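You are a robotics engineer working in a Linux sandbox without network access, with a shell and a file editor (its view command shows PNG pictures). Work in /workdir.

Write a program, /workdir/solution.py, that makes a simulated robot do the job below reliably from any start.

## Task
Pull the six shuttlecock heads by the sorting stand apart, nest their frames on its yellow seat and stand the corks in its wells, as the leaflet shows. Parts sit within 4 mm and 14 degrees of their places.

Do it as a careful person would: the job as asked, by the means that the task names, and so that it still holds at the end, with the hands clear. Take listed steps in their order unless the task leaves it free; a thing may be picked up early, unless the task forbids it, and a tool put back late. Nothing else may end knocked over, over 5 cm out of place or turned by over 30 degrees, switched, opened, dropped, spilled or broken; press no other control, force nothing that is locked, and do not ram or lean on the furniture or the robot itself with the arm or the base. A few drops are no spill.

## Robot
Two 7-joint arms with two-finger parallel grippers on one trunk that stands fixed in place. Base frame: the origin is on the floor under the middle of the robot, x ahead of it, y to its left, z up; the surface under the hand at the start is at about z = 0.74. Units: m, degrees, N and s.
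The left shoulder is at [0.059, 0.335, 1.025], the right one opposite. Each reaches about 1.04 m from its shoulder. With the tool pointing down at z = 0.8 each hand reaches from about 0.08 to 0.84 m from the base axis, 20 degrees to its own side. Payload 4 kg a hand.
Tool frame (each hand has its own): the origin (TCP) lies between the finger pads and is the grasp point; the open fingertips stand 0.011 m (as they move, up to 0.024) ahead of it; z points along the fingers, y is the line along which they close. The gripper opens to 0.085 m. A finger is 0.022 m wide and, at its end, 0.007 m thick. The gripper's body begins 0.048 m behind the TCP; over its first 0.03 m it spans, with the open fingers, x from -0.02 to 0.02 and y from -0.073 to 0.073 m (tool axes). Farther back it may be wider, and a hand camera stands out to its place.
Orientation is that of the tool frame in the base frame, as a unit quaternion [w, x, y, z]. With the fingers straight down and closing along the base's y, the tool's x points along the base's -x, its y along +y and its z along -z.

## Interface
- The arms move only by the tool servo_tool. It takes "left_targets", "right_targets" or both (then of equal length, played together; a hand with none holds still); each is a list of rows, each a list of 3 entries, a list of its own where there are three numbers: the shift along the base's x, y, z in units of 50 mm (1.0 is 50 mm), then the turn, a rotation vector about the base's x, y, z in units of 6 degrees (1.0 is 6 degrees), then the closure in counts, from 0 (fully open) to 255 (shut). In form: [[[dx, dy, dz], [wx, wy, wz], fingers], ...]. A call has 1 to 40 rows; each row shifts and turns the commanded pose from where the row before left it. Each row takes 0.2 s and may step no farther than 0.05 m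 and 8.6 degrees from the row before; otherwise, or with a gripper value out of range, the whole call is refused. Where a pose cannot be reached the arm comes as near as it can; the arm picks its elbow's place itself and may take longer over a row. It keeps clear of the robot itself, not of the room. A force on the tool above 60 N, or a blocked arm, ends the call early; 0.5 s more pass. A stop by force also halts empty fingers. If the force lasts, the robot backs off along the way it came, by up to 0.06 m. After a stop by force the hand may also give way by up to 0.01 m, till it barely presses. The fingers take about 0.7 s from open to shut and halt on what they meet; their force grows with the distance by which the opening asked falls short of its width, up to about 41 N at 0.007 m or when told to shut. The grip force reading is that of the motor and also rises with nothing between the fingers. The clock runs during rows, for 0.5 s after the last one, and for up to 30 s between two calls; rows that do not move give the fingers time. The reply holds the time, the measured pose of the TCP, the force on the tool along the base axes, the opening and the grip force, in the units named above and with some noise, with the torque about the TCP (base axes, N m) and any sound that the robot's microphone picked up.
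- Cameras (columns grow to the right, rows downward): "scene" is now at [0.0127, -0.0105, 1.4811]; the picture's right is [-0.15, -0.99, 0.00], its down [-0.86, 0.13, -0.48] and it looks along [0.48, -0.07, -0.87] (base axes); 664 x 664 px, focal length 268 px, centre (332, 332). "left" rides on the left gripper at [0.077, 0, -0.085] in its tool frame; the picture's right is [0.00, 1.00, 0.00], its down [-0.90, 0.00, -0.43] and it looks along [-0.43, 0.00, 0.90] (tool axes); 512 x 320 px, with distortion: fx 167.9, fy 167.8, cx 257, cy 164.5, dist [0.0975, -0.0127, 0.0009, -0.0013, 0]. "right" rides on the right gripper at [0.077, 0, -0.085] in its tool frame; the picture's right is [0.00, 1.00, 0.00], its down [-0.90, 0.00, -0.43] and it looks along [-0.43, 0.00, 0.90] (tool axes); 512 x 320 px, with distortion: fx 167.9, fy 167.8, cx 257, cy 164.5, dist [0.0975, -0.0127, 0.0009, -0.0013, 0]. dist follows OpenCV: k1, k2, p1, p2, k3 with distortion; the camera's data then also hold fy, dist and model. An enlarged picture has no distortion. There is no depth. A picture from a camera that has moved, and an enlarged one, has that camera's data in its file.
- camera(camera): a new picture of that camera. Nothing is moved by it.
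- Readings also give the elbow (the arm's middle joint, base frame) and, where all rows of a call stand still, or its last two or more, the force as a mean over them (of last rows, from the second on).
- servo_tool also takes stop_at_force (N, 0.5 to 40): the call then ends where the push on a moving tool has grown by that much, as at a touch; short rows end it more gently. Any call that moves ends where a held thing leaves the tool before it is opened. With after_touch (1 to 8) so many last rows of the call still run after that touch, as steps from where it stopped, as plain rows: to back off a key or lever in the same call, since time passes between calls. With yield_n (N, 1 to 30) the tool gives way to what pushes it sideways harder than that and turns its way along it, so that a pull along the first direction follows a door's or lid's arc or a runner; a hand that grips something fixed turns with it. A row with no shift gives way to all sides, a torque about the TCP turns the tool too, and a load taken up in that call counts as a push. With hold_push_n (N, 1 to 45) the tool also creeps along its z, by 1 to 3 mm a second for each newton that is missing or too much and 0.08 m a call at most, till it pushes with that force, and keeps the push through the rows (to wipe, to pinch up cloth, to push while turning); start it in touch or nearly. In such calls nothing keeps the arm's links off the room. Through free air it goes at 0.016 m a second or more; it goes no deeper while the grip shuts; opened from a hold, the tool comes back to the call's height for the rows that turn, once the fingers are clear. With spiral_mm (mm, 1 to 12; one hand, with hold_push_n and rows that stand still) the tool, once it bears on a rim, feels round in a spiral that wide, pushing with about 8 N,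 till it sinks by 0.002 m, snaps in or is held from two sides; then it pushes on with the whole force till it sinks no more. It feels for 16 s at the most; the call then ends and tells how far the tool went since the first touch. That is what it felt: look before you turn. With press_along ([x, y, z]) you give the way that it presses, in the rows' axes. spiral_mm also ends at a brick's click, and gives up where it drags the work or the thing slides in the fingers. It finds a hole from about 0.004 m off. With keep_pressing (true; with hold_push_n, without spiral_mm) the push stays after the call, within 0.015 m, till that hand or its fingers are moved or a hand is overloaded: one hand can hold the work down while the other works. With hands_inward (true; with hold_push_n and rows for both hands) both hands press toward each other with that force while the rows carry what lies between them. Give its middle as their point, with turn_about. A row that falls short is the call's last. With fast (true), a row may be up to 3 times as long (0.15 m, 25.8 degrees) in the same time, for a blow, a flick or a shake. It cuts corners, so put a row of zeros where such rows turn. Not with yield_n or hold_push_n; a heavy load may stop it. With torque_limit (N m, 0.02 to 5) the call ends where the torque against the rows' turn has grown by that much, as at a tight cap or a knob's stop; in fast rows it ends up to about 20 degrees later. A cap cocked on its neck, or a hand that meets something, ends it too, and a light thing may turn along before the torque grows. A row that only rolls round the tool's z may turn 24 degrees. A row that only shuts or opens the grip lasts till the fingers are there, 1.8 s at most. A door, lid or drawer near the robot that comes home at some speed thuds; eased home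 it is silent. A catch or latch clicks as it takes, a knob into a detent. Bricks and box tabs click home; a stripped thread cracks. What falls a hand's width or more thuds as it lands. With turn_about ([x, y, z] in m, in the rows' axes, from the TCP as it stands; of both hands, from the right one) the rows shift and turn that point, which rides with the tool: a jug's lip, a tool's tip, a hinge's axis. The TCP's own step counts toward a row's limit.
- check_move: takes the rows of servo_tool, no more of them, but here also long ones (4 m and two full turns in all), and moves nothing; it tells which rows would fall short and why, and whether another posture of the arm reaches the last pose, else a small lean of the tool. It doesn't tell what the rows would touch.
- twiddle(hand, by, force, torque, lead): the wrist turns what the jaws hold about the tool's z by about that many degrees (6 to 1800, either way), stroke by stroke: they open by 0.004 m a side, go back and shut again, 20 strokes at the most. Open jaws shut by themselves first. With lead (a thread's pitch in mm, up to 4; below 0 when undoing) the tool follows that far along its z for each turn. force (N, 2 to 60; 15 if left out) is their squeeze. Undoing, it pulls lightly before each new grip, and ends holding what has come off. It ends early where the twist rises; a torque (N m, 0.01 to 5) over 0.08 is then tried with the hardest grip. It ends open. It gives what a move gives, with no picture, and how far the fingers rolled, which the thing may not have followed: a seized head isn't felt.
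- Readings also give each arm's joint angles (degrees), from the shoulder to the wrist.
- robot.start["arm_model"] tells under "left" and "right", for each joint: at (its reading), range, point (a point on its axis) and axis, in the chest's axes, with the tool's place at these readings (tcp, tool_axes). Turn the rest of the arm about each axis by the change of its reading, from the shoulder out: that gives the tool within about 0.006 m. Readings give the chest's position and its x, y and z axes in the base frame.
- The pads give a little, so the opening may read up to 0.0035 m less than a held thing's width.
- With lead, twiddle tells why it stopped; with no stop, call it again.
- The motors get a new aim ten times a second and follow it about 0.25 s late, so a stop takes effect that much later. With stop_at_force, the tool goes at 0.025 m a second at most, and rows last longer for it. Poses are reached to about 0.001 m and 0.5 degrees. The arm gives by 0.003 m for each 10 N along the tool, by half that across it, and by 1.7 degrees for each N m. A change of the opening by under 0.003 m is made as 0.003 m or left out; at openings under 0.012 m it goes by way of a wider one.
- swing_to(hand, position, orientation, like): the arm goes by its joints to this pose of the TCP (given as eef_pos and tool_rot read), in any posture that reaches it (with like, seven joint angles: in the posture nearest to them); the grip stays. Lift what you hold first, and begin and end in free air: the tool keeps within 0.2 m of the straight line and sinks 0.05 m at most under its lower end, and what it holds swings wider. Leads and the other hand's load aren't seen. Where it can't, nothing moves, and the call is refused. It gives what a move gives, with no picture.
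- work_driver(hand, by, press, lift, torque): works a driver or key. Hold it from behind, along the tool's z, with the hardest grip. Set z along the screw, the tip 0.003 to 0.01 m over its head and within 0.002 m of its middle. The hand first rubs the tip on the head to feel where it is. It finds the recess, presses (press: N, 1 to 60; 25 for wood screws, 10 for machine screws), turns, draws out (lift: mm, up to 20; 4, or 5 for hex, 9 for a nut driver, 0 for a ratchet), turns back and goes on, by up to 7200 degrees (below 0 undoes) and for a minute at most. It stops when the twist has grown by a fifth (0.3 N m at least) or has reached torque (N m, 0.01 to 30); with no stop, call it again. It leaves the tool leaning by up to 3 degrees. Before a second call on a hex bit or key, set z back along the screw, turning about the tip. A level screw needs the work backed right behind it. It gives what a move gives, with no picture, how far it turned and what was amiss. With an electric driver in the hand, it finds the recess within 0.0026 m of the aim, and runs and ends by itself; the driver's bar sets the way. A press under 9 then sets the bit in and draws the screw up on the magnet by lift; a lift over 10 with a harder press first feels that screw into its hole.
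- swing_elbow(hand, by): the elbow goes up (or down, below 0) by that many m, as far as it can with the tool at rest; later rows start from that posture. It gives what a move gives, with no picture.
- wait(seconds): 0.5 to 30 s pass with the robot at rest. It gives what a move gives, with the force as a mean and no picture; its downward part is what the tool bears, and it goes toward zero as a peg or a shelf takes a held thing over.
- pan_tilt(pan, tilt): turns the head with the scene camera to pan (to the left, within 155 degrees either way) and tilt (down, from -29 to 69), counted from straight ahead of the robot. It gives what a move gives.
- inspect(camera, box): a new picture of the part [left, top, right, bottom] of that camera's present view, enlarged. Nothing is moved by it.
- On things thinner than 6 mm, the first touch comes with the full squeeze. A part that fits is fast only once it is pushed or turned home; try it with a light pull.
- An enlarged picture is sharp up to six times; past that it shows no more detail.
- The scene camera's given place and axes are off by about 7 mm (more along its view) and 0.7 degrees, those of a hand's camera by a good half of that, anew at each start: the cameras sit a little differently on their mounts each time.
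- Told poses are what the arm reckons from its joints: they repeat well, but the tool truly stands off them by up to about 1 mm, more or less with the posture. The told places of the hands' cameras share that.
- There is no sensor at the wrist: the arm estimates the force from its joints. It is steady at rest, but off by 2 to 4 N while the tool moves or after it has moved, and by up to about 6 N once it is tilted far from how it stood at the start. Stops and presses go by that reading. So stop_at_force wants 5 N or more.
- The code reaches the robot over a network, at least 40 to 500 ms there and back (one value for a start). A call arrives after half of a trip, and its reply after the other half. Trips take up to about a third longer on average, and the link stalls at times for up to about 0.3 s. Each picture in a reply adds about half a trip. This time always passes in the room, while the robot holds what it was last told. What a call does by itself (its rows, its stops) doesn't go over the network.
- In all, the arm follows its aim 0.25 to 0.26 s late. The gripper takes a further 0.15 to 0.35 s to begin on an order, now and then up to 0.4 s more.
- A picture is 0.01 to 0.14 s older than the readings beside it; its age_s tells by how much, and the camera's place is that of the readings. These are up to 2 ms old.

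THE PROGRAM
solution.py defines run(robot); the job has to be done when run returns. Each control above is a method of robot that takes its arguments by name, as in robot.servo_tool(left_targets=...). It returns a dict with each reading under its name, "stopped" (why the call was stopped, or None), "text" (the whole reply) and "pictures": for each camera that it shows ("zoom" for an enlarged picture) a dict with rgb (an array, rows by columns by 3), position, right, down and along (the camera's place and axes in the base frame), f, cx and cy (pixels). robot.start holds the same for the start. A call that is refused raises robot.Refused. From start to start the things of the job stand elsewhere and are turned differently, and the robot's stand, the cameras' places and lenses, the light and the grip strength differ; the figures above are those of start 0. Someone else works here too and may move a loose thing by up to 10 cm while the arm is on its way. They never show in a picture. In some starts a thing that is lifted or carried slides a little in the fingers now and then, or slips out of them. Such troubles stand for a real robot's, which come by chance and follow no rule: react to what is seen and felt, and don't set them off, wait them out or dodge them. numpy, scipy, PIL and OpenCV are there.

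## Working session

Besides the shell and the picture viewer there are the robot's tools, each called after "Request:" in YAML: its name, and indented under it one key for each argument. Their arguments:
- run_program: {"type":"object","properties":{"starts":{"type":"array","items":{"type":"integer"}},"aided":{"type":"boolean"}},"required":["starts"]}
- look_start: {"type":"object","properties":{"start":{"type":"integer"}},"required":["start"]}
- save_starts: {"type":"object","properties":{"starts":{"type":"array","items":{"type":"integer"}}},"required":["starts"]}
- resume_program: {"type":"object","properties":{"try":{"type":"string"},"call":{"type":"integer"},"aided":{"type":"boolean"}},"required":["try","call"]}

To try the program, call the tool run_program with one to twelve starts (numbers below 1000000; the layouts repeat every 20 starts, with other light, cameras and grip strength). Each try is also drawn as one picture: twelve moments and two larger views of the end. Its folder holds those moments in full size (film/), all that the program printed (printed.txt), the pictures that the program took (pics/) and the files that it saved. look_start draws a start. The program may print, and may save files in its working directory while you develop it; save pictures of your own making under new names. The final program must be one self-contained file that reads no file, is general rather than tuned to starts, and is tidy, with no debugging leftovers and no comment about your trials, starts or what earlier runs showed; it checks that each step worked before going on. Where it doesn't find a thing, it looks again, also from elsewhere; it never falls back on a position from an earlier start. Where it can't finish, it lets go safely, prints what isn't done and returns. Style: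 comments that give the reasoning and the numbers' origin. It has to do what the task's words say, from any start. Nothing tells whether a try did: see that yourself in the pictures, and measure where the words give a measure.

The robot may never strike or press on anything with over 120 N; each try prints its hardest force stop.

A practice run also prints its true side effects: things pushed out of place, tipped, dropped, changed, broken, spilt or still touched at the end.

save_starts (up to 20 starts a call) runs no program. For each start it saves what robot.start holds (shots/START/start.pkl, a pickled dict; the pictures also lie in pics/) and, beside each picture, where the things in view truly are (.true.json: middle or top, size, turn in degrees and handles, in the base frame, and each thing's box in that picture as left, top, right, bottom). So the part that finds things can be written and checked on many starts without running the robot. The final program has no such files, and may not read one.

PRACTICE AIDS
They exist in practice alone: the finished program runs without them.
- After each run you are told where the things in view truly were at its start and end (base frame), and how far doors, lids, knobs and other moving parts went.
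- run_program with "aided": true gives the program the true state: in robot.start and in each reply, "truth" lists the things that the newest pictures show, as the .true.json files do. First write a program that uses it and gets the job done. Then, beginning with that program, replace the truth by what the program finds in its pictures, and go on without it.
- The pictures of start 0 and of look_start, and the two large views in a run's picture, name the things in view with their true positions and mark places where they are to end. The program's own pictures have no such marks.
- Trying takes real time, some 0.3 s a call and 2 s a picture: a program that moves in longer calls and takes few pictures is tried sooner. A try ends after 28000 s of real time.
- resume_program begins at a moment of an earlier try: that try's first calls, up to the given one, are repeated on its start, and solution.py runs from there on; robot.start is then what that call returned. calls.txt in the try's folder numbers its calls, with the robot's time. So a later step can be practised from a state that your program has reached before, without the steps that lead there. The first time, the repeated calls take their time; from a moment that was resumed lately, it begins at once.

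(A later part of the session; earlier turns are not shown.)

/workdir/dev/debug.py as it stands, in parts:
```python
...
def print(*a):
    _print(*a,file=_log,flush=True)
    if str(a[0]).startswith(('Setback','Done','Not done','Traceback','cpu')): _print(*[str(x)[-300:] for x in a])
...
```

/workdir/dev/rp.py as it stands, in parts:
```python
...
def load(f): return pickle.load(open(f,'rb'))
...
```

Request:
run_program:
  starts: [20,41,62,83,104,1025,5026,77007,123408,400009,654310,999011]

```text
start 20: the program ran to its end; ended at 929 s after 493 calls; force stops 0; side effects: none; picture: runs/019_start20/film.png
truly, at the start (base frame, m): used cork middle [0.43, 0.195, 0.753], turned -63.0 degrees; used frame middle [0.442, 0.171, 0.757], turned -63.0 degrees; used cork middle [0.321, 0.098, 0.753], turned 97.0 degrees; used frame middle [0.318, 0.124, 0.757], turned 97.0 degrees; used cork middle [0.338, 0.013, 0.753], turned -54.0 degrees; used frame middle [0.354, -0.008, 0.757], turned -54.0 degrees; used cork middle [0.256, -0.084, 0.753], turned -72.0 degrees; used frame middle [0.265, -0.109, 0.757], turned -72.0 degrees; used cork middle [0.327, -0.24, 0.753], turned 72.0 degrees; used frame middle [0.335, -0.215, 0.757], turned 72.0 degrees; used cork middle [0.516, -0.271, 0.753], turned -77.0 degrees; used frame middle [0.522, -0.297, 0.757], turned -77.0 degrees; setting cone middle [0.45, 0.375, 0.775], turned 90.0 degrees; setting cone middle [0.52, 0.415, 0.775], turned 90.0 degrees; setting cone middle [0.375, 0.375, 0.775], turned 90.0 degrees; leaflet middle [0.698, 0.0, 0.873], turned -74.0 degrees
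truly, at the end (base frame, m): used cork middle [0.445, -0.141, 0.76], turned 170.0 degrees; used frame middle [0.47, 0.023, 0.81], turned 102.0 degrees; used cork middle [0.494, -0.045, 0.759], turned 146.0 degrees; used frame middle [0.47, 0.023, 0.82], turned 100.0 degrees; used cork middle [0.493, -0.093, 0.76], turned -169.0 degrees; used frame middle [0.47, 0.023, 0.79], turned 98.0 degrees; used cork middle [0.446, -0.045, 0.759], turned 154.0 degrees; used frame middle [0.47, 0.023, 0.8], turned 120.0 degrees; used cork middle [0.446, -0.092, 0.76], turned -170.0 degrees; used frame middle [0.47, 0.023, 0.771], turned -105.0 degrees; used cork middle [0.494, -0.14, 0.76], turned -170.0 degrees; used frame middle [0.47, 0.022, 0.781], turned 97.0 degrees; red thumb nut middle [0.39, -0.6, 0.864], turned -90.0 degrees; setting cone middle [0.45, 0.45, 0.775], turned 90.0 degrees; setting cone middle [0.375, 0.45, 0.775], turned 90.0 degrees; drive wheel middle [0.39, -0.659, 0.814], turned -90.0 degrees
Done: six frames are nested on the seat, and a cork stands in each well.
cpu 31

start 41: the program ran to its end; ended at 919 s after 496 calls; force stops 0; side effects: none; picture: runs/019_start41/film.png
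truly, at the start (base frame, m): used cork middle [0.457, 0.207, 0.753], turned -36.0 degrees; used frame middle [0.478, 0.192, 0.757], turned -36.0 degrees; used cork middle [0.39, -0.004, 0.753], turned 92.0 degrees; used frame middle [0.389, 0.022, 0.757], turned 92.0 degrees; used cork middle [0.316, 0.113, 0.753], turned -102.0 degrees; used frame middle [0.311, 0.087, 0.757], turned -102.0 degrees; used cork middle [0.343, -0.053, 0.753], turned -86.0 degrees; used frame middle [0.344, -0.079, 0.757], turned -86.0 degrees; used cork middle [0.285, -0.221, 0.753], turned 47.0 degrees; used frame middle [0.303, -0.202, 0.757], turned 47.0 degrees; used cork middle [0.485, -0.181, 0.753], turned -74.0 degrees; used frame middle [0.492, -0.206, 0.757], turned -74.0 degrees; setting cone middle [0.45, 0.375, 0.775], turned 90.0 degrees; leaflet middle [0.686, -0.047, 0.873], turned -73.0 degrees; setting cone middle [0.52, 0.415, 0.775], turned 90.0 degrees; setting cone middle [0.375, 0.375, 0.775], turned 90.0 degrees
truly, at the end (base frame, m): used cork middle [0.494, -0.092, 0.759], turned 170.0 degrees; used frame middle [0.47, 0.022, 0.81], turned -122.0 degrees; used cork middle [0.494, -0.044, 0.759], turned -153.0 degrees; used frame middle [0.469, 0.022, 0.79], turned -43.0 degrees; used cork middle [0.446, -0.141, 0.759], turned 169.0 degrees; used frame middle [0.47, 0.022, 0.821], turned 100.0 degrees; used cork middle [0.493, -0.141, 0.759], turned 169.0 degrees; used frame middle [0.47, 0.022, 0.78], turned 100.0 degrees; used cork middle [0.446, -0.093, 0.759], turned 179.0 degrees; used frame middle [0.47, 0.022, 0.771], turned -102.0 degrees; used cork middle [0.446, -0.045, 0.76], turned 155.0 degrees; used frame middle [0.47, 0.022, 0.8],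 turned 137.0 degrees; red thumb nut middle [0.39, -0.6, 0.864], turned -90.0 degrees; setting cone middle [0.45, 0.45, 0.775], turned 90.0 degrees; setting cone middle [0.375, 0.45, 0.775], turned 90.0 degrees; drive wheel middle [0.39, -0.659, 0.814], turned -90.0 degrees
Done: six frames are nested on the seat, and a cork stands in each well.
cpu 31

start 62: the program ran to its end; ended at 1015 s after 495 calls; force stops 0; side effects: none; picture: runs/019_start62/film.png
truly, at the start (base frame, m): used cork middle [0.543, 0.141, 0.753], turned -73.0 degrees; used frame middle [0.55, 0.116, 0.757], turned -73.0 degrees; used cork middle [0.47, 0.022, 0.753], turned 77.0 degrees; used frame middle [0.476, 0.048, 0.757], turned 77.0 degrees; used cork middle [0.393, -0.078, 0.753], turned -46.0 degrees; used frame middle [0.411, -0.097, 0.757], turned -46.0 degrees; used cork middle [0.457, -0.163, 0.753], turned -110.0 degrees; used frame middle [0.448, -0.187, 0.757], turned -110.0 degrees; used cork middle [0.367, -0.269, 0.753], turned 87.0 degrees; used frame middle [0.368, -0.243, 0.757], turned 87.0 degrees; used cork middle [0.439, -0.301, 0.753], turned -34.0 degrees; used frame middle [0.46, -0.316, 0.757], turned -34.0 degrees; setting cone middle [0.475, 0.325, 0.775], turned 90.0 degrees; scrap tray middle [0.44, -0.51, 0.755], turned -90.0 degrees; setting cone middle [0.55, 0.325, 0.775], turned 90.0 degrees; red speed band middle [0.385, 0.384, 0.759], turned 90.0 degrees
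truly, at the end (base frame, m): used cork middle [0.546, -0.19, 0.76], turned -150.0 degrees; used frame middle [0.57, -0.028, 0.781], turned -101.0 degrees; used cork middle [0.594, -0.19, 0.759], turned -169.0 degrees; used frame middle [0.571, -0.027, 0.821], turned -81.0 degrees; used cork middle [0.593, -0.095, 0.76], turned 94.0 degrees; used frame middle [0.57, -0.027, 0.8], turned 101.0 degrees; used cork middle [0.546, -0.094, 0.759], turned -175.0 degrees; used frame middle [0.57, -0.027, 0.79], turned 102.0 degrees; used cork middle [0.546, -0.143, 0.759], turned -90.0 degrees; used frame middle [0.57, -0.027, 0.771], turned -121.0 degrees; used cork middle [0.593, -0.143, 0.759], turned 109.0 degrees; used frame middle [0.571, -0.027, 0.811], turned 101.0 degrees; red thumb nut middle [0.49, -0.65, 0.864], turned -90.0 degrees; green speed band middle [0.385, 0.48, 0.759], turned 90.0 degrees; blue speed band middle [0.385, 0.432, 0.759], turned 90.0 degrees; setting cone middle [0.475, 0.4, 0.775], turned 90.0 degrees
Done: six frames are nested on the seat, and a cork stands in each well.
cpu 30

start 83: the program ran to its end; ended at 985 s after 497 calls; force stops 0; side effects: none; picture: runs/019_start83/film.png
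truly, at the start (base frame, m): used cork middle [0.5, 0.093, 0.753], turned -14.0 degrees; used frame middle [0.525, 0.087, 0.757], turned -14.0 degrees; used cork middle [0.424, 0.188, 0.753], turned 56.0 degrees; used frame middle [0.438, 0.209, 0.757], turned 56.0 degrees; used cork middle [0.257, 0.034, 0.753], turned -61.0 degrees; used frame middle [0.269, 0.011, 0.757], turned -61.0 degrees; used cork middle [0.35, -0.017, 0.753], turned -97.0 degrees; used frame middle [0.346, -0.043, 0.757], turned -97.0 degrees; used cork middle [0.345, -0.178, 0.753], turned 62.0 degrees; used frame middle [0.357, -0.155, 0.757], turned 62.0 degrees; used cork middle [0.484, -0.228, 0.753], turned -33.0 degrees; used frame middle [0.506, -0.242, 0.757], turned -33.0 degrees; setting cone middle [0.45, 0.375, 0.775], turned 90.0 degrees; setting cone middle [0.375, 0.375, 0.775], turned 90.0 degrees; setting cone middle [0.52, 0.415, 0.775], turned 90.0 degrees; setting cone middle [0.45, 0.45, 0.775], turned 90.0 degrees
truly, at the end (base frame, m): used cork middle [0.493, -0.093, 0.759], turned 169.0 degrees; used frame middle [0.47, 0.023, 0.821], turned 101.0 degrees; used cork middle [0.446, -0.092, 0.759], turned -170.0 degrees; used frame middle [0.47, 0.023, 0.771], turned -77.0 degrees; used cork middle [0.446, -0.044, 0.759], turned -94.0 degrees; used frame middle [0.47, 0.022, 0.791], turned 98.0 degrees; used cork middle [0.493, -0.141, 0.76], turned 170.0 degrees; used frame middle [0.47, 0.022, 0.781], turned 100.0 degrees; used cork middle [0.446, -0.141, 0.759], turned -110.0 degrees; used frame middle [0.469, 0.023, 0.801], turned -101.0 degrees; used cork middle [0.494, -0.045, 0.76], turned 95.0 degrees; used frame middle [0.47, 0.023, 0.81], turned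 100.0 degrees; red thumb nut middle [0.39, -0.6, 0.864], turned -90.0 degrees; setting cone middle [0.45, 0.45, 0.775], turned 90.0 degrees; setting cone middle [0.375, 0.45, 0.775], turned 90.0 degrees; drive wheel middle [0.39, -0.659, 0.814], turned -90.0 degrees
Done: six frames are nested on the seat, and a cork stands in each well.
cpu 30

start 104: the program ran to its end; ended at 996 s after 500 calls; force stops 0; side effects: none; picture: runs/019_start104/film.png
truly, at the start (base frame, m): used cork middle [0.495, 0.265, 0.753], turned -49.0 degrees; used frame middle [0.512, 0.245, 0.757], turned -49.0 degrees; used cork middle [0.419, 0.279, 0.753], turned 103.0 degrees; used frame middle [0.413, 0.304, 0.757], turned 103.0 degrees; used cork middle [0.306, 0.182, 0.753], turned -85.0 degrees; used frame middle [0.308, 0.156, 0.757], turned -85.0 degrees; used cork middle [0.449, 0.066, 0.753], turned -97.0 degrees; used frame middle [0.446, 0.04, 0.757], turned -97.0 degrees; used cork middle [0.41, -0.072, 0.753], turned 63.0 degrees; used frame middle [0.422, -0.049, 0.757], turned 63.0 degrees; used cork middle [0.604, -0.028, 0.753], turned -49.0 degrees; used frame middle [0.621, -0.047, 0.757], turned -49.0 degrees; setting cone middle [0.5, 0.525, 0.775], turned 90.0 degrees; setting cone middle [0.425, 0.525, 0.775], turned 90.0 degrees; setting cone middle [0.57, 0.565, 0.775], turned 90.0 degrees; setting cone middle [0.5, 0.6, 0.775], turned 90.0 degrees
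truly, at the end (base frame, m): used cork middle [0.495, 0.265, 0.753], turned -49.0 degrees; used frame middle [0.512, 0.245, 0.757], turned -49.0 degrees; used cork middle [0.419, 0.279, 0.753], turned 103.0 degrees; used frame middle [0.413, 0.304, 0.757], turned 103.0 degrees; used cork middle [0.509, -0.126, 0.751], turned 120.0 degrees; used frame middle [0.352, -0.004, 0.76], turned 100.0 degrees; used cork middle [0.445, -0.187, 0.753], turned 83.0 degrees; used frame middle [0.4, 0.066, 0.76], turned 90.0 degrees; used cork middle [0.399, 0.15, 0.751], turned -141.0 degrees; used frame middle [0.448, -0.078, 0.76], turned -100.0 degrees; used cork middle [0.604, -0.028, 0.753], turned -49.0 degrees; used frame middle [0.621, -0.047, 0.757], turned -49.0 degrees; red thumb nut middle [0.44, -0.45, 0.864], turned -90.0 degrees; wheel guard middle [0.44, -0.55, 0.86], turned -90.0 degrees; drive wheel middle [0.44, -0.509, 0.814], turned -90.0 degrees; drive wheel middle [0.44, -0.591, 0.814], turned -90.0 degrees
Not done: 6 of the frames are not nested, and 6 of the wells are empty.
cpu 57

start 1025: the program ran to its end; ended at 872 s after 494 calls; force stops 0; side effects: none; picture: runs/019_start1025/film.png
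truly, at the start (base frame, m): used cork middle [0.566, 0.271, 0.753], turned -70.0 degrees; used frame middle [0.575, 0.246, 0.757], turned -70.0 degrees; used cork middle [0.475, 0.221, 0.753], turned 62.0 degrees; used frame middle [0.488, 0.244, 0.757], turned 62.0 degrees; used cork middle [0.397, 0.137, 0.753], turned -101.0 degrees; used frame middle [0.392, 0.112, 0.757], turned -101.0 degrees; used cork middle [0.431, -0.067, 0.753], turned -66.0 degrees; used frame middle [0.441, -0.091, 0.757], turned -66.0 degrees; used cork middle [0.433, -0.277, 0.753], turned 80.0 degrees; used frame middle [0.438, -0.251, 0.757], turned 80.0 degrees; used cork middle [0.615, -0.178, 0.753], turned -68.0 degrees; used frame middle [0.625, -0.202, 0.757], turned -68.0 degrees; setting cone middle [0.5, 0.425, 0.775], turned 90.0 degrees; setting cone middle [0.425, 0.425, 0.775], turned 90.0 degrees; setting cone middle [0.57, 0.465, 0.775], turned 90.0 degrees; setting cone middle [0.5, 0.5, 0.775], turned 90.0 degrees
truly, at the end (base frame, m): used cork middle [0.496, -0.042, 0.76], turned -169.0 degrees; used frame middle [0.52, 0.073, 0.78], turned -102.0 degrees; used cork middle [0.496, -0.091, 0.759], turned -90.0 degrees; used frame middle [0.52, 0.072, 0.821], turned -100.0 degrees; used cork middle [0.496, 0.005, 0.76], turned 155.0 degrees; used frame middle [0.52, 0.073, 0.8], turned 100.0 degrees; used cork middle [0.543, -0.091, 0.759], turned 167.0 degrees; used frame middle [0.52, 0.073, 0.81], turned 100.0 degrees; used cork middle [0.543, -0.043, 0.76], turned -170.0 degrees; used frame middle [0.52, 0.073, 0.771], turned 101.0 degrees; used cork middle [0.543, 0.005, 0.76], turned -146.0 degrees; used frame middle [0.52, 0.073, 0.79], turned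 101.0 degrees; red thumb nut middle [0.44, -0.55, 0.864], turned -90.0 degrees; wheel guard middle [0.44, -0.65, 0.86], turned -90.0 degrees; drive wheel middle [0.44, -0.609, 0.814], turned -90.0 degrees; setting cone middle [0.425, 0.5, 0.775], turned 90.0 degrees
Done: six frames are nested on the seat, and a cork stands in each well.
cpu 30

start 5026: the program ran to its end; ended at 976 s after 506 calls; force stops 0; side effects: none; picture: runs/019_start5026/film.png
truly, at the start (base frame, m): used cork middle [0.468, 0.11, 0.753], turned -82.0 degrees; used frame middle [0.472, 0.084, 0.757], turned -82.0 degrees; used cork middle [0.362, 0.107, 0.753], turned 38.0 degrees; used frame middle [0.382, 0.123, 0.757], turned 38.0 degrees; used cork middle [0.315, 0.033, 0.753], turned -105.0 degrees; used frame middle [0.308, 0.008, 0.757], turned -105.0 degrees; used cork middle [0.308, -0.127, 0.753], turned -138.0 degrees; used frame middle [0.288, -0.144, 0.757], turned -138.0 degrees; used cork middle [0.33, -0.247, 0.753], turned 39.0 degrees; used frame middle [0.35, -0.231, 0.757], turned 39.0 degrees; used cork middle [0.579, -0.225, 0.753], turned -25.0 degrees; used frame middle [0.602, -0.236, 0.757], turned -25.0 degrees; setting cone middle [0.45, 0.325, 0.775], turned 90.0 degrees; setting cone middle [0.52, 0.365, 0.775], turned 90.0 degrees; setting cone middle [0.375, 0.325, 0.775], turned 90.0 degrees; leaflet middle [0.706, 0.025, 0.873], turned -94.0 degrees
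truly, at the end (base frame, m): used cork middle [0.494, -0.094, 0.759], turned 145.0 degrees; used frame middle [0.47, -0.029, 0.81], turned 104.0 degrees; used cork middle [0.446, -0.095, 0.759], turned -86.0 degrees; used frame middle [0.47, -0.028, 0.79], turned 108.0 degrees; used cork middle [0.494, -0.144, 0.759], turned -169.0 degrees; used frame middle [0.47, -0.028, 0.82], turned 100.0 degrees; used cork middle [0.446, -0.192, 0.76], turned -110.0 degrees; used frame middle [0.47, -0.028, 0.78], turned -108.0 degrees; used cork middle [0.446, -0.143, 0.759], turned 149.0 degrees; used frame middle [0.47, -0.028, 0.771], turned -100.0 degrees; used cork middle [0.493, -0.191, 0.759], turned 130.0 degrees; used frame middle [0.47, -0.028, 0.8], turned -99.0 degrees; red thumb nut middle [0.39, -0.65, 0.864], turned -90.0 degrees; setting cone middle [0.45, 0.4, 0.775], turned 90.0 degrees; setting cone middle [0.375, 0.4, 0.775], turned 90.0 degrees; scrap tray middle [0.34, -0.51, 0.755], turned -90.0 degrees
Done: six frames are nested on the seat, and a cork stands in each well.
cpu 33

start 77007: the program ran to its end; ended at 44 s after 24 calls; force stops 0; side effects: none; picture: runs/019_start77007/film.png
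truly, at the start (base frame, m): used cork middle [0.561, 0.185, 0.753], turned -25.0 degrees; used frame middle [0.585, 0.174, 0.757], turned -25.0 degrees; used cork middle [0.281, 0.08, 0.753], turned 83.0 degrees; used frame middle [0.284, 0.105, 0.757], turned 83.0 degrees; used cork middle [0.27, -0.032, 0.753], turned -41.0 degrees; used frame middle [0.29, -0.049, 0.757], turned -41.0 degrees; used cork middle [0.366, -0.052, 0.753], turned -92.0 degrees; used frame middle [0.365, -0.078, 0.757], turned -92.0 degrees; used cork middle [0.28, -0.188, 0.753], turned 51.0 degrees; used frame middle [0.297, -0.168, 0.757], turned 51.0 degrees; used cork middle [0.521, -0.228, 0.753], turned -48.0 degrees; used frame middle [0.539, -0.247, 0.757], turned -48.0 degrees; setting cone middle [0.45, 0.375, 0.775], turned 90.0 degrees; setting cone middle [0.375, 0.375, 0.775], turned 90.0 degrees; setting cone middle [0.52, 0.415, 0.775], turned 90.0 degrees; setting cone middle [0.45, 0.45, 0.775], turned 90.0 degrees
truly, at the end (base frame, m): used cork middle [0.561, 0.185, 0.753], turned -25.0 degrees; used frame middle [0.585, 0.174, 0.757], turned -25.0 degrees; used cork middle [0.281, 0.08, 0.753], turned 83.0 degrees; used frame middle [0.284, 0.105, 0.757], turned 83.0 degrees; used cork middle [0.27, -0.032, 0.753], turned -41.0 degrees; used frame middle [0.29, -0.049, 0.757], turned -41.0 degrees; used cork middle [0.366, -0.052, 0.753], turned -92.0 degrees; used frame middle [0.365, -0.078, 0.757], turned -92.0 degrees; used cork middle [0.28, -0.188, 0.753], turned 51.0 degrees; used frame middle [0.297, -0.168, 0.757], turned 51.0 degrees; used cork middle [0.521, -0.228, 0.753], turned -48.0 degrees; used frame middle [0.539, -0.247, 0.757],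 turned -48.0 degrees; red thumb nut middle [0.39, -0.6, 0.864], turned -90.0 degrees; drive wheel middle [0.39, -0.659, 0.814], turned -90.0 degrees; wheel guard middle [0.39, -0.7, 0.86], turned -90.0 degrees; scrap tray middle [0.34, -0.46, 0.755], turned -90.0 degrees
Setback: the left hand fell short of its pose.
Setback: the left hand fell short of its pose.
Setback: the left hand fell short of its pose.
Not done: 6 of the frames are not nested, and 6 of the wells are empty.
cpu 2

start 123408: the program ran to its end; ended at 895 s after 492 calls; force stops 0; side effects: none; picture: runs/019_start123408/film.png
truly, at the start (base frame, m): used cork middle [0.417, 0.301, 0.753], turned -30.0 degrees; used frame middle [0.439, 0.288, 0.757], turned -30.0 degrees; used cork middle [0.433, 0.181, 0.753], turned 44.0 degrees; used frame middle [0.452, 0.199, 0.757], turned 44.0 degrees; used cork middle [0.384, 0.029, 0.753], turned -101.0 degrees; used frame middle [0.379, 0.004, 0.757], turned -101.0 degrees; used cork middle [0.307, 0.001, 0.753], turned -109.0 degrees; used frame middle [0.299, -0.023, 0.757], turned -109.0 degrees; used cork middle [0.346, -0.198, 0.753], turned 69.0 degrees; used frame middle [0.355, -0.174, 0.757], turned 69.0 degrees; used cork middle [0.443, -0.176, 0.753], turned -35.0 degrees; used frame middle [0.464, -0.191, 0.757], turned -35.0 degrees; leaflet middle [0.702, -0.013, 0.873], turned -80.0 degrees; setting cone middle [0.45, 0.475, 0.775], turned 90.0 degrees; setting cone middle [0.375, 0.475, 0.775], turned 90.0 degrees; setting cone middle [0.52, 0.515, 0.775], turned 90.0 degrees
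truly, at the end (base frame, m): used cork middle [0.494, -0.04, 0.759], turned -168.0 degrees; used frame middle [0.47, 0.123, 0.79], turned -101.0 degrees; used cork middle [0.446, 0.055, 0.759], turned -94.0 degrees; used frame middle [0.47, 0.122, 0.809], turned -101.0 degrees; used cork middle [0.446, -0.041, 0.759], turned 89.0 degrees; used frame middle [0.47, 0.122, 0.8], turned 101.0 degrees; used cork middle [0.493, 0.007, 0.759], turned -169.0 degrees; used frame middle [0.47, 0.122, 0.78], turned 101.0 degrees; used cork middle [0.494, 0.055, 0.76], turned -154.0 degrees; used frame middle [0.47, 0.122, 0.82], turned -121.0 degrees; used cork middle [0.446, 0.007, 0.759], turned 86.0 degrees; used frame middle [0.47, 0.122, 0.771], turned 124.0 degrees; red thumb nut middle [0.39, -0.5, 0.864], turned -90.0 degrees; wheel guard middle [0.39, -0.6, 0.86], turned -90.0 degrees; drive wheel middle [0.39, -0.559, 0.814], turned -90.0 degrees; setting cone middle [0.45, 0.475, 0.775], turned 90.0 degrees
Done: six frames are nested on the seat, and a cork stands in each well.
cpu 30

start 400009: the program ran to its end; ended at 921 s after 497 calls; force stops 0; side effects: none; picture: runs/019_start400009/film.png
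truly, at the start (base frame, m): used cork middle [0.484, 0.32, 0.753], turned -60.0 degrees; used frame middle [0.497, 0.298, 0.757], turned -60.0 degrees; used cork middle [0.381, 0.163, 0.753], turned 78.0 degrees; used frame middle [0.387, 0.189, 0.757], turned 78.0 degrees; used cork middle [0.279, 0.144, 0.753], turned -73.0 degrees; used frame middle [0.286, 0.119, 0.757], turned -73.0 degrees; used cork middle [0.253, 0.058, 0.753], turned -81.0 degrees; used frame middle [0.257, 0.032, 0.757], turned -81.0 degrees; used cork middle [0.36, -0.109, 0.753], turned 66.0 degrees; used frame middle [0.37, -0.085, 0.757], turned 66.0 degrees; used cork middle [0.471, -0.108, 0.753], turned -33.0 degrees; used frame middle [0.493, -0.122, 0.757], turned -33.0 degrees; setting cone middle [0.45, 0.475, 0.775], turned 90.0 degrees; setting cone middle [0.52, 0.515, 0.775], turned 90.0 degrees; setting cone middle [0.45, 0.55, 0.775], turned 90.0 degrees; setting cone middle [0.375, 0.475, 0.775], turned 90.0 degrees
truly, at the end (base frame, m): used cork middle [0.494, -0.04, 0.76], turned -170.0 degrees; used frame middle [0.47, 0.122, 0.799], turned -101.0 degrees; used cork middle [0.494, 0.007, 0.759], turned -151.0 degrees; used frame middle [0.47, 0.123, 0.771], turned 101.0 degrees; used cork middle [0.446, -0.04, 0.76], turned 90.0 degrees; used frame middle [0.47, 0.122, 0.82], turned 101.0 degrees; used cork middle [0.446, 0.056, 0.759], turned 175.0 degrees; used frame middle [0.469, 0.123, 0.79], turned 101.0 degrees; used cork middle [0.494, 0.056, 0.759], turned 85.0 degrees; used frame middle [0.47, 0.122, 0.81], turned -100.0 degrees; used cork middle [0.446, 0.007, 0.759], turned 94.0 degrees; used frame middle [0.47, 0.123, 0.78], turned 78.0 degrees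; red thumb nut middle [0.39, -0.5, 0.864], turned -90.0 degrees; wheel guard middle [0.39, -0.6, 0.86], turned -90.0 degrees; drive wheel middle [0.39, -0.559, 0.814], turned -90.0 degrees; setting cone middle [0.45, 0.475, 0.775], turned 90.0 degrees
Done: six frames are nested on the seat, and a cork stands in each well.
cpu 31

start 654310: the program ran to its end; ended at 919 s after 518 calls; force stops 0; side effects: none; picture: runs/019_start654310/film.png
truly, at the start (base frame, m): used cork middle [0.63, 0.235, 0.753], turned -53.0 degrees; used frame middle [0.646, 0.215, 0.757], turned -53.0 degrees; used cork middle [0.538, 0.25, 0.753], turned 44.0 degrees; used frame middle [0.556, 0.268, 0.757], turned 44.0 degrees; used cork middle [0.523, 0.027, 0.753], turned -55.0 degrees; used frame middle [0.538, 0.005, 0.757], turned -55.0 degrees; used cork middle [0.402, 0.036, 0.753], turned -70.0 degrees; used frame middle [0.411, 0.012, 0.757], turned -70.0 degrees; used cork middle [0.41, -0.091, 0.753], turned 52.0 degrees; used frame middle [0.426, -0.071, 0.757], turned 52.0 degrees; used cork middle [0.49, -0.154, 0.753], turned -48.0 degrees; used frame middle [0.508, -0.173, 0.757], turned -48.0 degrees; setting cone middle [0.525, 0.425, 0.775], turned 90.0 degrees; red speed band middle [0.435, 0.484, 0.759], turned 90.0 degrees; setting cone middle [0.6, 0.425, 0.775], turned 90.0 degrees; setting cone middle [0.525, 0.5, 0.775], turned 90.0 degrees
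truly, at the end (base frame, m): used cork middle [0.644, 0.006, 0.759], turned -155.0 degrees; used frame middle [0.619, 0.072, 0.82], turned -104.0 degrees; used cork middle [0.596, -0.043, 0.759], turned 179.0 degrees; used frame middle [0.62, 0.072, 0.781], turned -101.0 degrees; used cork middle [0.644, -0.044, 0.759], turned 170.0 degrees; used frame middle [0.62, 0.072, 0.771], turned 101.0 degrees; used cork middle [0.595, -0.091, 0.759], turned 90.0 degrees; used frame middle [0.619, 0.072, 0.81], turned 101.0 degrees; used cork middle [0.643, -0.091, 0.759], turned -156.0 degrees; used frame middle [0.619, 0.072, 0.8], turned -101.0 degrees; used cork middle [0.596, 0.005, 0.759], turned 165.0 degrees; used frame middle [0.62, 0.072, 0.79], turned 86.0 degrees; red thumb nut middle [0.54, -0.55, 0.864], turned -90.0 degrees; wheel guard middle [0.54, -0.65, 0.86], turned -90.0 degrees; red speed band middle [0.435, 0.484, 0.759], turned 90.0 degrees; drive wheel middle [0.54, -0.609, 0.814], turned -90.0 degrees
Done: six frames are nested on the seat, and a cork stands in each well.
cpu 33

start 999011: the program ran to its end; ended at 894 s after 498 calls; force stops 0; side effects: none; picture: runs/019_start999011/film.png
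truly, at the start (base frame, m): used cork middle [0.55, 0.345, 0.753], turned -47.0 degrees; used frame middle [0.568, 0.326, 0.757], turned -47.0 degrees; used cork middle [0.411, 0.247, 0.753], turned 48.0 degrees; used frame middle [0.429, 0.266, 0.757], turned 48.0 degrees; used cork middle [0.357, 0.18, 0.753], turned -85.0 degrees; used frame middle [0.36, 0.154, 0.757], turned -85.0 degrees; used cork middle [0.483, 0.147, 0.753], turned -130.0 degrees; used frame middle [0.466, 0.127, 0.757], turned -130.0 degrees; used cork middle [0.464, -0.102, 0.753], turned 98.0 degrees; used frame middle [0.461, -0.076, 0.757], turned 98.0 degrees; used cork middle [0.561, -0.128, 0.753], turned -19.0 degrees; used frame middle [0.586, -0.136, 0.757], turned -19.0 degrees; setting cone middle [0.55, 0.525, 0.775], turned 90.0 degrees; setting cone middle [0.475, 0.525, 0.775], turned 90.0 degrees; setting cone middle [0.62, 0.565, 0.775], turned 90.0 degrees; setting cone middle [0.55, 0.6, 0.775], turned 90.0 degrees
truly, at the end (base frame, m): used cork middle [0.594, 0.01, 0.76], turned -170.0 degrees; used frame middle [0.57, 0.173, 0.822], turned -103.0 degrees; used cork middle [0.546, 0.01, 0.759], turned -167.0 degrees; used frame middle [0.57, 0.173, 0.811], turned -106.0 degrees; used cork middle [0.594, 0.105, 0.759], turned 95.0 degrees; used frame middle [0.569, 0.172, 0.781], turned 101.0 degrees; used cork middle [0.545, 0.057, 0.759], turned -167.0 degrees; used frame middle [0.57, 0.172, 0.801], turned -103.0 degrees; used cork middle [0.594, 0.057, 0.759], turned -171.0 degrees; used frame middle [0.569, 0.172, 0.791], turned -105.0 degrees; used cork middle [0.545, 0.105, 0.76], turned -47.0 degrees; used frame middle [0.57, 0.172, 0.771], turned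 102.0 degrees; red thumb nut middle [0.49, -0.45, 0.864], turned -90.0 degrees; wheel guard middle [0.49, -0.55, 0.86], turned -90.0 degrees; drive wheel middle [0.49, -0.509, 0.814], turned -90.0 degrees; drive wheel middle [0.49, -0.591, 0.814], turned -90.0 degrees
Done: six frames are nested on the seat, and a cork stands in each well.
cpu 30
```

```bash
cd /workdir/runs; cat 019_start77007/log.txt | cut -c1-420; head -c 2500 019_start77007/calls.txt; echo; grep -v "NOT CONF\|stop:" 019_start104/log.txt | sed 's/ J\[.*//; s/c0:0...//g;s/  */ /g' | cut -c1-150 | sed -n '26,44p'; grep -h "sF0.04" 01[567]_start*/log.txt | head -2 | cut -c1-200;  grep -l "sF0.0" 01[5679]_start*/log.txt
```

```text
    SHORT left from [ 429.4  480.  1030.4] [117.1, -17.8, 129.8, 95.2, 14.3, 73.5, -11.1] to [458.7 -32.5 908. ] (array([ 0., -0.,  0.]), np.float64(-132.59899516111423)) [ 0.6  0.  64.  90. ] err [ 47.5 -45.8 -16.4] [-0.2 -0.2  2.8] [175.3, -59.8, 93.5, 88.9, 59.7, 87.2, -127.2]
Setback: the left hand fell short of its pose.
    SHORT left from [ 430.9  479.2 1030.5] [113.8, -64.9, 60.7, 95.1, 59.8, 113.7, -63.7] to [458.5 -32.6 908. ] (array([ 0., -0.,  0.]), np.float64(-132.6223300903611)) [ 0.6 -0.  64.  90. ] err [ 46.  -49.4 -16. ] [0.1 0.  3.6] [175.5, -60.6, 92.3, 89.4, 60.5, 88.5, -127.7]
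Setback: the left hand fell short of its pose.
    SHORT left from [ 431.5  478.4 1029.8] [114.6, -65.8, 59.9, 95.0, 60.4, 114.9, -64.6] to [458.6 -32.5 908. ] (array([ 0., -0.,  0.]), np.float64(-132.60255038060447)) [ 0.6  0.  64.  90. ] err [ 47.3 -45.4 -16. ] [-0.3 -0.1  3. ] [175.3, -61.8, 90.9, 88.9, 61.8, 89.4, -128.4]
Setback: the left hand fell short of its pose.
Not done: 6 of the frames are not nested, and 6 of the wells are empty.
cpu 2
1 5.8 s servo_tool
2 11.8 s servo_tool
3 13.1 s pan_tilt
4 13.4 s camera
5 14.1 s inspect
6 14.8 s inspect
7 18.5 s servo_tool
8 19.4 s servo_tool
9 22.9 s servo_tool
10 23.9 s servo_tool
11 25.1 s pan_tilt
12 25.4 s camera
13 26.1 s inspect
14 26.6 s inspect
15 30.6 s servo_tool
16 31.5 s servo_tool
17 35.1 s servo_tool
18 36.0 s servo_tool
19 37.3 s pan_tilt
20 37.5 s camera
21 38.1 s inspect
22 38.7 s inspect
23 42.9 s servo_tool
24 43.8 s servo_tool

 exam left cork d [-0.3 0.4 0.9] ang 0.6 q0.86 #8
 down left cork m[399.2 149.5 751.5] t0 h-59 q0.86 low 740.0 lean 50 [-4.5, -4.7]
t245 SURVEY 5 h82:0.74 h82:0.70 f0:0.65 h82:0.64 h82:0.61 f0:0.47 nested 0 wells 0 
 close right head m[447.3 48.6 756. ] t81 h-97 q0.82 d [0.4 0.3 0.2] 0 
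 take right lean 10 roll 10 w 0.0264
 exam right head d [ 0.2 -0.2 0.3] ang 1.3 q0.58 #9
 exam left frame d [-0.1 0.9 1.1] ang 1.2 q0.68 #10
 down left frame m[400.1 64.9 758.9] t0 h-116 q0.68 low 738.9 lean 1 [-11.0, -10.9]
 exam right cork d [0.9 0.5 0.9] ang 2.0 q0.83 #11
 down right cork m[ 448. -185.9 750.7] t79 h100 q0.83 low 737.7 lean 2 [-8.2, -8.2]
t311 SURVEY 6 h82:0.74 f0:0.64 f0:0.65 h82:0.64 h82:0.61 c38:0.63 f0:0.47 nested 0 wells 0 
 close right cork m[ 446.2 -191.7 753. ] t79 h105 q0.67 d [ 4.6 -10.2 0.3] 41 
t320 SURVEY 7 h82:0.74 f0:0.65 h82:0.64 f0:0.64 h82:0.60 c79:0.57 f0:0.47 nested 0 wells 0 
 close right cork m[ 443.1 -180.2 752.6] t39 h103 q0.74 d [-3.1 11.4 -0.5] 40 
t334 SURVEY 8 h82:0.74 f0:0.65 h82:0.64 f0:0.64 h82:0.61 c38:0.62 f0:0.47 nested 0 wells 0 
 close right cork m[ 446.1 -191.7 753. ] t79 h105 q0.69 d [ 4.2 -10.3 0.3] 41 
t343 SURVEY 9 h82:0.74 f0:0.65 h82:0.64 f0:0.64 h82:0.60 c79:0.58 f0:0.46 nested 0 wells 0 
 close right cork m[ 443. -180.2 752.5] t39 h102 q0.74 d [-3.2 11.5 -0.5] 40 
t355 SURVEY 10 h82:0.74 f0:0.65 h82:0.64 f0:0.64 h82:0.61 c38:0.62 f0:0.47 nested 0 wells 0 
  NOT CONFIRMED sF0.04 #33
t762 SURVEY 19 c0:0.93 c0:0.91 c0:0.91 c0:0.91 c0:0.82 c0:0.82 nested 6 wells 0 sF0.04 rF0.66 rF0.04
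017_start14/log.txt
```

Request:
save_starts:
  starts: [77007,300,1301,2302,3303,4304,5305,6306,7307,8308,9309,10310,11311,12312,13313,14314,15315,16316,17317,18318]

```text
shots/77007: start.pkl, pics/000_scene.true.json, pics/000_right.true.json, pics/000_left.true.json
shots/300: start.pkl, pics/000_scene.true.json, pics/000_right.true.json, pics/000_left.true.json
shots/1301: start.pkl, pics/000_scene.true.json, pics/000_right.true.json, pics/000_left.true.json
shots/2302: start.pkl, pics/000_scene.true.json, pics/000_right.true.json, pics/000_left.true.json
shots/3303: start.pkl, pics/000_scene.true.json, pics/000_right.true.json, pics/000_left.true.json
shots/4304: start.pkl, pics/000_scene.true.json, pics/000_right.true.json, pics/000_left.true.json
shots/5305: start.pkl, pics/000_scene.true.json, pics/000_right.true.json, pics/000_left.true.json
shots/6306: start.pkl, pics/000_scene.true.json, pics/000_right.true.json, pics/000_left.true.json
shots/7307: start.pkl, pics/000_scene.true.json, pics/000_right.true.json, pics/000_left.true.json
shots/8308: start.pkl, pics/000_scene.true.json, pics/000_right.true.json, pics/000_left.true.json
shots/9309: start.pkl, pics/000_scene.true.json, pics/000_right.true.json, pics/000_left.true.json
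shots/10310: start.pkl, pics/000_scene.true.json, pics/000_right.true.json, pics/000_left.true.json
shots/11311: start.pkl, pics/000_scene.true.json, pics/000_right.true.json, pics/000_left.true.json
shots/12312: start.pkl, pics/000_scene.true.json, pics/000_right.true.json, pics/000_left.true.json
shots/13313: start.pkl, pics/000_scene.true.json, pics/000_right.true.json, pics/000_left.true.json
shots/14314: start.pkl, pics/000_scene.true.json, pics/000_right.true.json, pics/000_left.true.json
shots/15315: start.pkl, pics/000_scene.true.json, pics/000_right.true.json, pics/000_left.true.json
shots/16316: start.pkl, pics/000_scene.true.json, pics/000_right.true.json, pics/000_left.true.json
shots/17317: start.pkl, pics/000_scene.true.json, pics/000_right.true.json, pics/000_left.true.json
shots/18318: start.pkl, pics/000_scene.true.json, pics/000_right.true.json, pics/000_left.true.json
```

```bash
cd /workdir; python - <<'EOF'
import pickle,glob,numpy as np
np.set_printoptions(precision=0,suppress=True,linewidth=200)
for f in sorted(glob.glob('shots/*/start.pkl'),key=lambda f:int(f.split('/')[1])):
    d=pickle.load(open(f,'rb')); print(f.split('/')[1].rjust(6),np.array(d['left_joint angles']),np.array(d['right_joint angles']),np.array(d['left_eef_pos'])*1000,np.array(d['right_eef_pos'])*1000)
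print([(j['range']) for j in d['arm_model']['left']['joints']] if 'joints' in d['arm_model']['left'] else d['arm_model']['left'])
EOF
grep -h "HOME" runs/01[5-9]_start*/log.txt | head -20; grep -v "NOT CONF" runs/018_start9/log.txt | sed 's/ J\[.*//; s/c0:0...//g;s/  */ /g;s/sC[^ ]* //g' | cut -c1-170 | sed -n '/447.1 -40.4/,$p' | head -30
```

```text
     0 [ -9.  31. -44.  84.  22.  74. 144.] [-10.  32. -47.  81.  24.  77. 142.] [510. 187. 990.] [ 514. -179. 1005.]
     1 [ -3.  32. -41.  75.  20.  81. 143.] [-12.  32. -48.  84.  24.  75. 142.] [ 520.  157. 1029.] [ 508. -193.  998.]
     2 [ -0.  33. -39.  75.  21.  79. 142.] [  40.   30.   66.   88.  -27.   80. -152.] [ 525.  141. 1010.] [ 504. -340. 1022.]
     3 [ -9.  31. -43.  84.  22.  74. 144.] [-28.  31. -69.  79.  29.  88. 142.] [510. 187. 991.] [ 487. -242. 1074.]
     4 [  13.   17.   34.   91.  -10.   75. -158.] [ 44.  21.  -1.  88.   0.  71. 135.] [ 468.  417. 1032.] [ 376.  -13. 1006.]
     5 [-12.  28. -42.  86.  19.  73. 148.] [-16.  31. -52.  85.  24.  76. 143.] [ 500.  213. 1000.] [ 502. -208. 1006.]
     6 [ 13.  20. -25.  78.   8.  84. 143.] [-38.  33. -78.  86.  32.  87. 141.] [ 447.  109. 1076.] [ 471. -272. 1057.]
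     7 [ -5.  16. -38.  87.  10.  80. 146.] [-13.  16. -46.  87.  11.  82. 147.] [ 427.  171. 1067.] [ 421. -184. 1083.]
     8 [-32.  36. -66.  81.  33.  84. 146.] [  4.  19. -34.  79.  11.  85. 143.] [ 522.  290. 1025.] [ 441. -130. 1087.]
     9 [  22.   38.   60.   78.  -32.   82. -144.] [ 44.  17.   0.  80.  -0.  83. 136.] [ 561.  415. 1000.] [ 375.  -28. 1078.]
    10 [-35.  44. -76.  83.  43.  85. 141.] [  3.  22. -37.  82.  13.  81. 140.] [ 530.  304. 1000.] [ 444. -121. 1058.]
    11 [  10.   32.   38.   77.  -19.   78. -152.] [ 40.  19.  -4.  87.   2.  75. 135.] [ 555.  439. 1007.] [ 375.  -26. 1031.]
    12 [  5.  34. -33.  76.  18.  75. 142.] [-39.  39. -70.  82.  37.  84. 150.] [530. 122. 985.] [ 526. -342. 1013.]
    13 [  23.   41.   65.   75.  -36.   86. -142.] [ 41.  20.  -4.  90.   2.  69. 135.] [ 569.  419. 1005.] [ 375.  -26. 1001.]
    14 [ -4.  28. -35.  82.  16.  75. 148.] [-41.  39. -84.  92.  39.  85. 135.] [ 510.  185. 1007.] [ 465. -282. 1023.]
    15 [  24.   21.   50.   93.  -16.   74. -151.] [ 26.  23. -13.  72.   5.  85. 142.] [ 469.  416. 1018.] [ 456.  -65. 1074.]
    16 [-42.  27. -72.  88.  26.  83. 149.] [  7.  20. -32.  78.  10.  84. 142.] [ 455.  297. 1060.] [ 444. -121. 1083.]
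    17 [ 13.  24. -28.  81.  11.  78. 139.] [-47.  36. -88.  90.  36.  89. 139.] [ 450.   91. 1037.] [ 450. -306. 1056.]
    18 [-13.  24. -39.  81.  15.  80. 153.] [ -3.  19. -40.  85.  13.  80. 142.] [ 494.  228. 1053.] [ 434. -150. 1064.]
    19 [-20.  28. -50.  88.  22.  74. 147.] [-39.  37. -81.  88.  36.  86. 137.] [ 489.  236. 1005.] [ 470. -272. 1039.]
   300 [-12.  24. -36.  90.  15.  71. 154.] [-26.  27. -54.  92.  23.  73. 148.] [ 489.  238. 1000.] [ 479. -256. 1002.]
  1301 [ -5.  21. -24.  85.   9.  76. 160.] [-13.  30. -50.  78.  23.  82. 144.] [ 489.  236. 1034.] [ 507. -194. 1038.]
  2302 [ 14.  24. -27.  82.  11.  76. 138.] [-37.  37. -80.  88.  37.  85. 136.] [ 452.   86. 1028.] [ 474. -266. 1033.]
  3303 [-17.  32. -52.  88.  25.  73. 142.] [ -6.  34. -45.  81.  24.  74. 140.] [499. 214. 986.] [ 518. -162.  985.]
  4304 [-37.  18. -53.  94.  15.  75. 161.] [ 35.  16.  -9.  83.   2.  81. 136.] [ 445.  311. 1038.] [ 373.  -47. 1073.]
  5305 [-40.  47. -78.  84.  46.  86. 142.] [-22.  33. -58.  87.  28.  76. 140.] [531. 334. 988.] [ 497. -220. 1000.]
  6306 [ -1.  18. -36.  86.  11.  80. 144.] [-40.  33. -80.  85.  32.  89. 142.] [ 433.  154. 1065.] [ 465. -282. 1071.]
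  7307 [-25.  23. -49.  89.  18.  76. 154.] [-26.  32. -61.  89.  28.  76. 142.] [ 474.  264. 1028.] [ 488. -239. 1001.]
  8308 [124. -41.  77.  92.  40.  97. 135.] [  3.  22. -38.  83.  13.  80. 139.] [ 436.  325. 1080.] [ 443. -122. 1052.]
  9309 [  30.   28.   53.   78.  -22.   84. -159.] [ 44.  17.   0.  78.  -0.  84. 136.] [ 534.  341. 1051.] [ 376.  -24. 1084.]
 10310 [  43.   22.   69.   85.  -21.   87. -154.] [ 20.  22. -19.  76.   7.  83. 142.] [ 471.  359. 1083.] [ 451.  -87. 1068.]
 11311 [   1.   34.   43.   76.  -23.   79. -139.] [ 45.  21.  -1.  82.   0.  77. 134.] [ 534.  530. 1001.] [ 376.   -1. 1038.]
 12312 [  0.  24. -42.  84.  16.  78. 136.] [-37.  30. -75.  81.  29.  90. 144.] [ 444.  118. 1041.] [ 469. -274. 1087.]
 13313 [118. -40.  74.  93.  39.  97. 137.] [ 12.  36. -29.  68.  17.  80. 141.] [ 421.  345. 1086.] [ 536.  -87. 1004.]
 14314 [-26.  41. -72.  89.  40.  79. 130.] [-20.  19. -59.  86.  17.  84. 141.] [498. 218. 981.] [ 423. -181. 1083.]
 15315 [-42.  31. -68.  91.  30.  78. 151.] [  2.  35. -39.  74.  22.  79. 140.] [ 477.  325. 1013.] [ 528. -126. 1004.]
 16316 [  35.   25.   52.   93.  -21.   72. -159.] [-11.  31. -49.  78.  23.  82. 143.] [496. 331. 992.] [ 512. -184. 1036.]
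 17317 [-11.  20. -50.  86.  15.  81. 140.] [-40.  40. -83.  92.  40.  84. 134.] [ 430.  162. 1067.] [ 467. -277. 1014.]
 18318 [-38.  42. -71.  83.  40.  83. 147.] [ 11.  23. -30.  82.  12.  78. 139.] [530. 334. 995.] [ 449.  -98. 1041.]
 77007 [140. -47.  84.  91.  47.  93. 125.] [-30.  33. -69.  86.  31.  82. 140.] [ 478.  259. 1028.] [ 486. -244. 1032.]
{'at': [139.87, -47.11, 84.54, 91.31, 46.98, 93.02, 125.36], 'range': [[-175.0, 175.0], [-126.0, 126.0], [-175.0, 175.0], [2.0, 145.0], [-175.0, 175.0], [-117.0, 117.0], [-175.0, 175.0]], 'point': [[0.06, 0.33, -0.1284], [0.0635, 0.3259, 0.0], [0.1854, 0.4204, 0.1432], [0.2996, 0.5174, 0.291], [0.4166, 0.3455, 0.3069], [0.4778, 0.2592, 0.3127], [0.478, 0.259, 0.1452]], 'axis': [[0.0, 0.0, -1.0], [0.6445, -0.7646, 0.0], [0.5602, 0.4722, 0.6805], [0.5793, 0.3639, -0.7294], [0.5791, -0.8134, 0.0541], [0.8146, 0.58, 0.001], [0.0016, -0.0006, -1.0]], 'slides': [False, False, False, False, False, False, False], 'tcp': [0.4782, 0.259, 0.0032], 'tool_axes': [[-1.0, -0.0016, -0.0016], [-0.0016, 1.0, -0.0006], [0.0016, -0.0006, -1.0]]}
   HOME posture left [-71.4, 41.0, -89.4, 92.1, 40.8, 88.0, -40.8]
   HOME posture left [-71.7, 42.1, -90.9, 92.2, 41.8, 88.5, -41.8]
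   HOME posture left [-71.3, 43.3, -92.4, 92.6, 43.4, 89.8, -43.5]
INJECT drop sortcork left cork m[447.1 -40.4 802.5] t0 h86 q0.96
Setback: injected slip.
t1141 SURVEY 30 nested 6 wells 5 sF0.00 lF0.38 lF0.00
 SEARCHED ['cork m[448.9 -34.9 775.2] t7 h-144 q0.71'] 0 0
 close left cork m[451.1 -39.4 776.3] t12 h-155 q0.86 d [ 2.1 -4.5 1.2] 5 TRUE!! e[5.1 1.6 9.3] dt7
Setback: the fingers met something above the cork.
t1173 SURVEY 31 c0:-0.21 nested 6 wells 5 sF-0.01 lF0.34 lF-0.01
 close right cork m[449.6 -45.5 775.5] t9 h132 q0.79 d [-1.4 -6.1 -0.9] 13 TRUE!! e[ 3.6 -4.5 8.5] dt6
Setback: the fingers met something above the cork.
t1196 SURVEY 32 c0:-0.03 nested 6 wells 5 sF-0.02 lF0.35 lF-0.02
 close right cork m[447. -39.9 769. ] t9 h107 q0.73 d [-2.7 5.5 -6.5] 4 TRUE e[1. 0.1 1. ] dt1
Setback: the fingers missed the cork.
t1224 SURVEY 33 nested 6 wells 5 sF-0.02 lF0.35 lF-0.02
 close left cork m[443.6 -41.1 767.4] t19 h176 q0.65 d [-3.4 -1.2 -1.6] 18 TRUE e[-0.4 -0.1 -0.6] dt-0
Setback: the fingers missed the cork.
t1247 SURVEY 34 nested 6 wells 5 sF-0.02 lF0.39 lF-0.02
 close left cork m[442.8 -42.9 769.7] t49 h-119 q0.63 d [-0.8 -1.8 2.3] 44 TRUE e[-1.2 0.1 -1.3] dt-1
t1264 SURVEY 35 c38:0.62 nested 6 wells 5 sF-0.01 lF0.40 lF-0.01
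 close left cork m[443.5 -42.7 770.7] t50 h-120 q0.66 d [0.8 0.2 1. ] 1 TRUE e[-0.5 0.3 -0.3] dt-0
Setback: the fingers missed the cork.
t1288 SURVEY 36 c38:0.10 nested 6 wells 5 sF0.02 lF0.42 lF0.02
 left stop: ['heard: thud, thud'] left [0.8 0.2 1. ] F [1.1, -0.8, -0.4]
Setback: the cork is no longer where it was.
t1308 SURVEY 37 nested 6 wells 5 sF-0.02 lF0.39 lF-0.02
 SEARCHED ['cork m[433.5 111.6 766.9] t81 h180 q0.45'] 0 0
Setback: the cork is no longer where it was.
t1340 SURVEY 38 nested 6 wells 5 sF0.00 lF0.41 lF0.00
 SEARCHED ['cork m[435.7 112.5 773.2] t81 h180 q0.48'] 0 0
Setback: the cork is no longer where it was.
t1372 SURVEY 39 nested 6 wells 5 sF-0.01 lF0.42 lF-0.01
```

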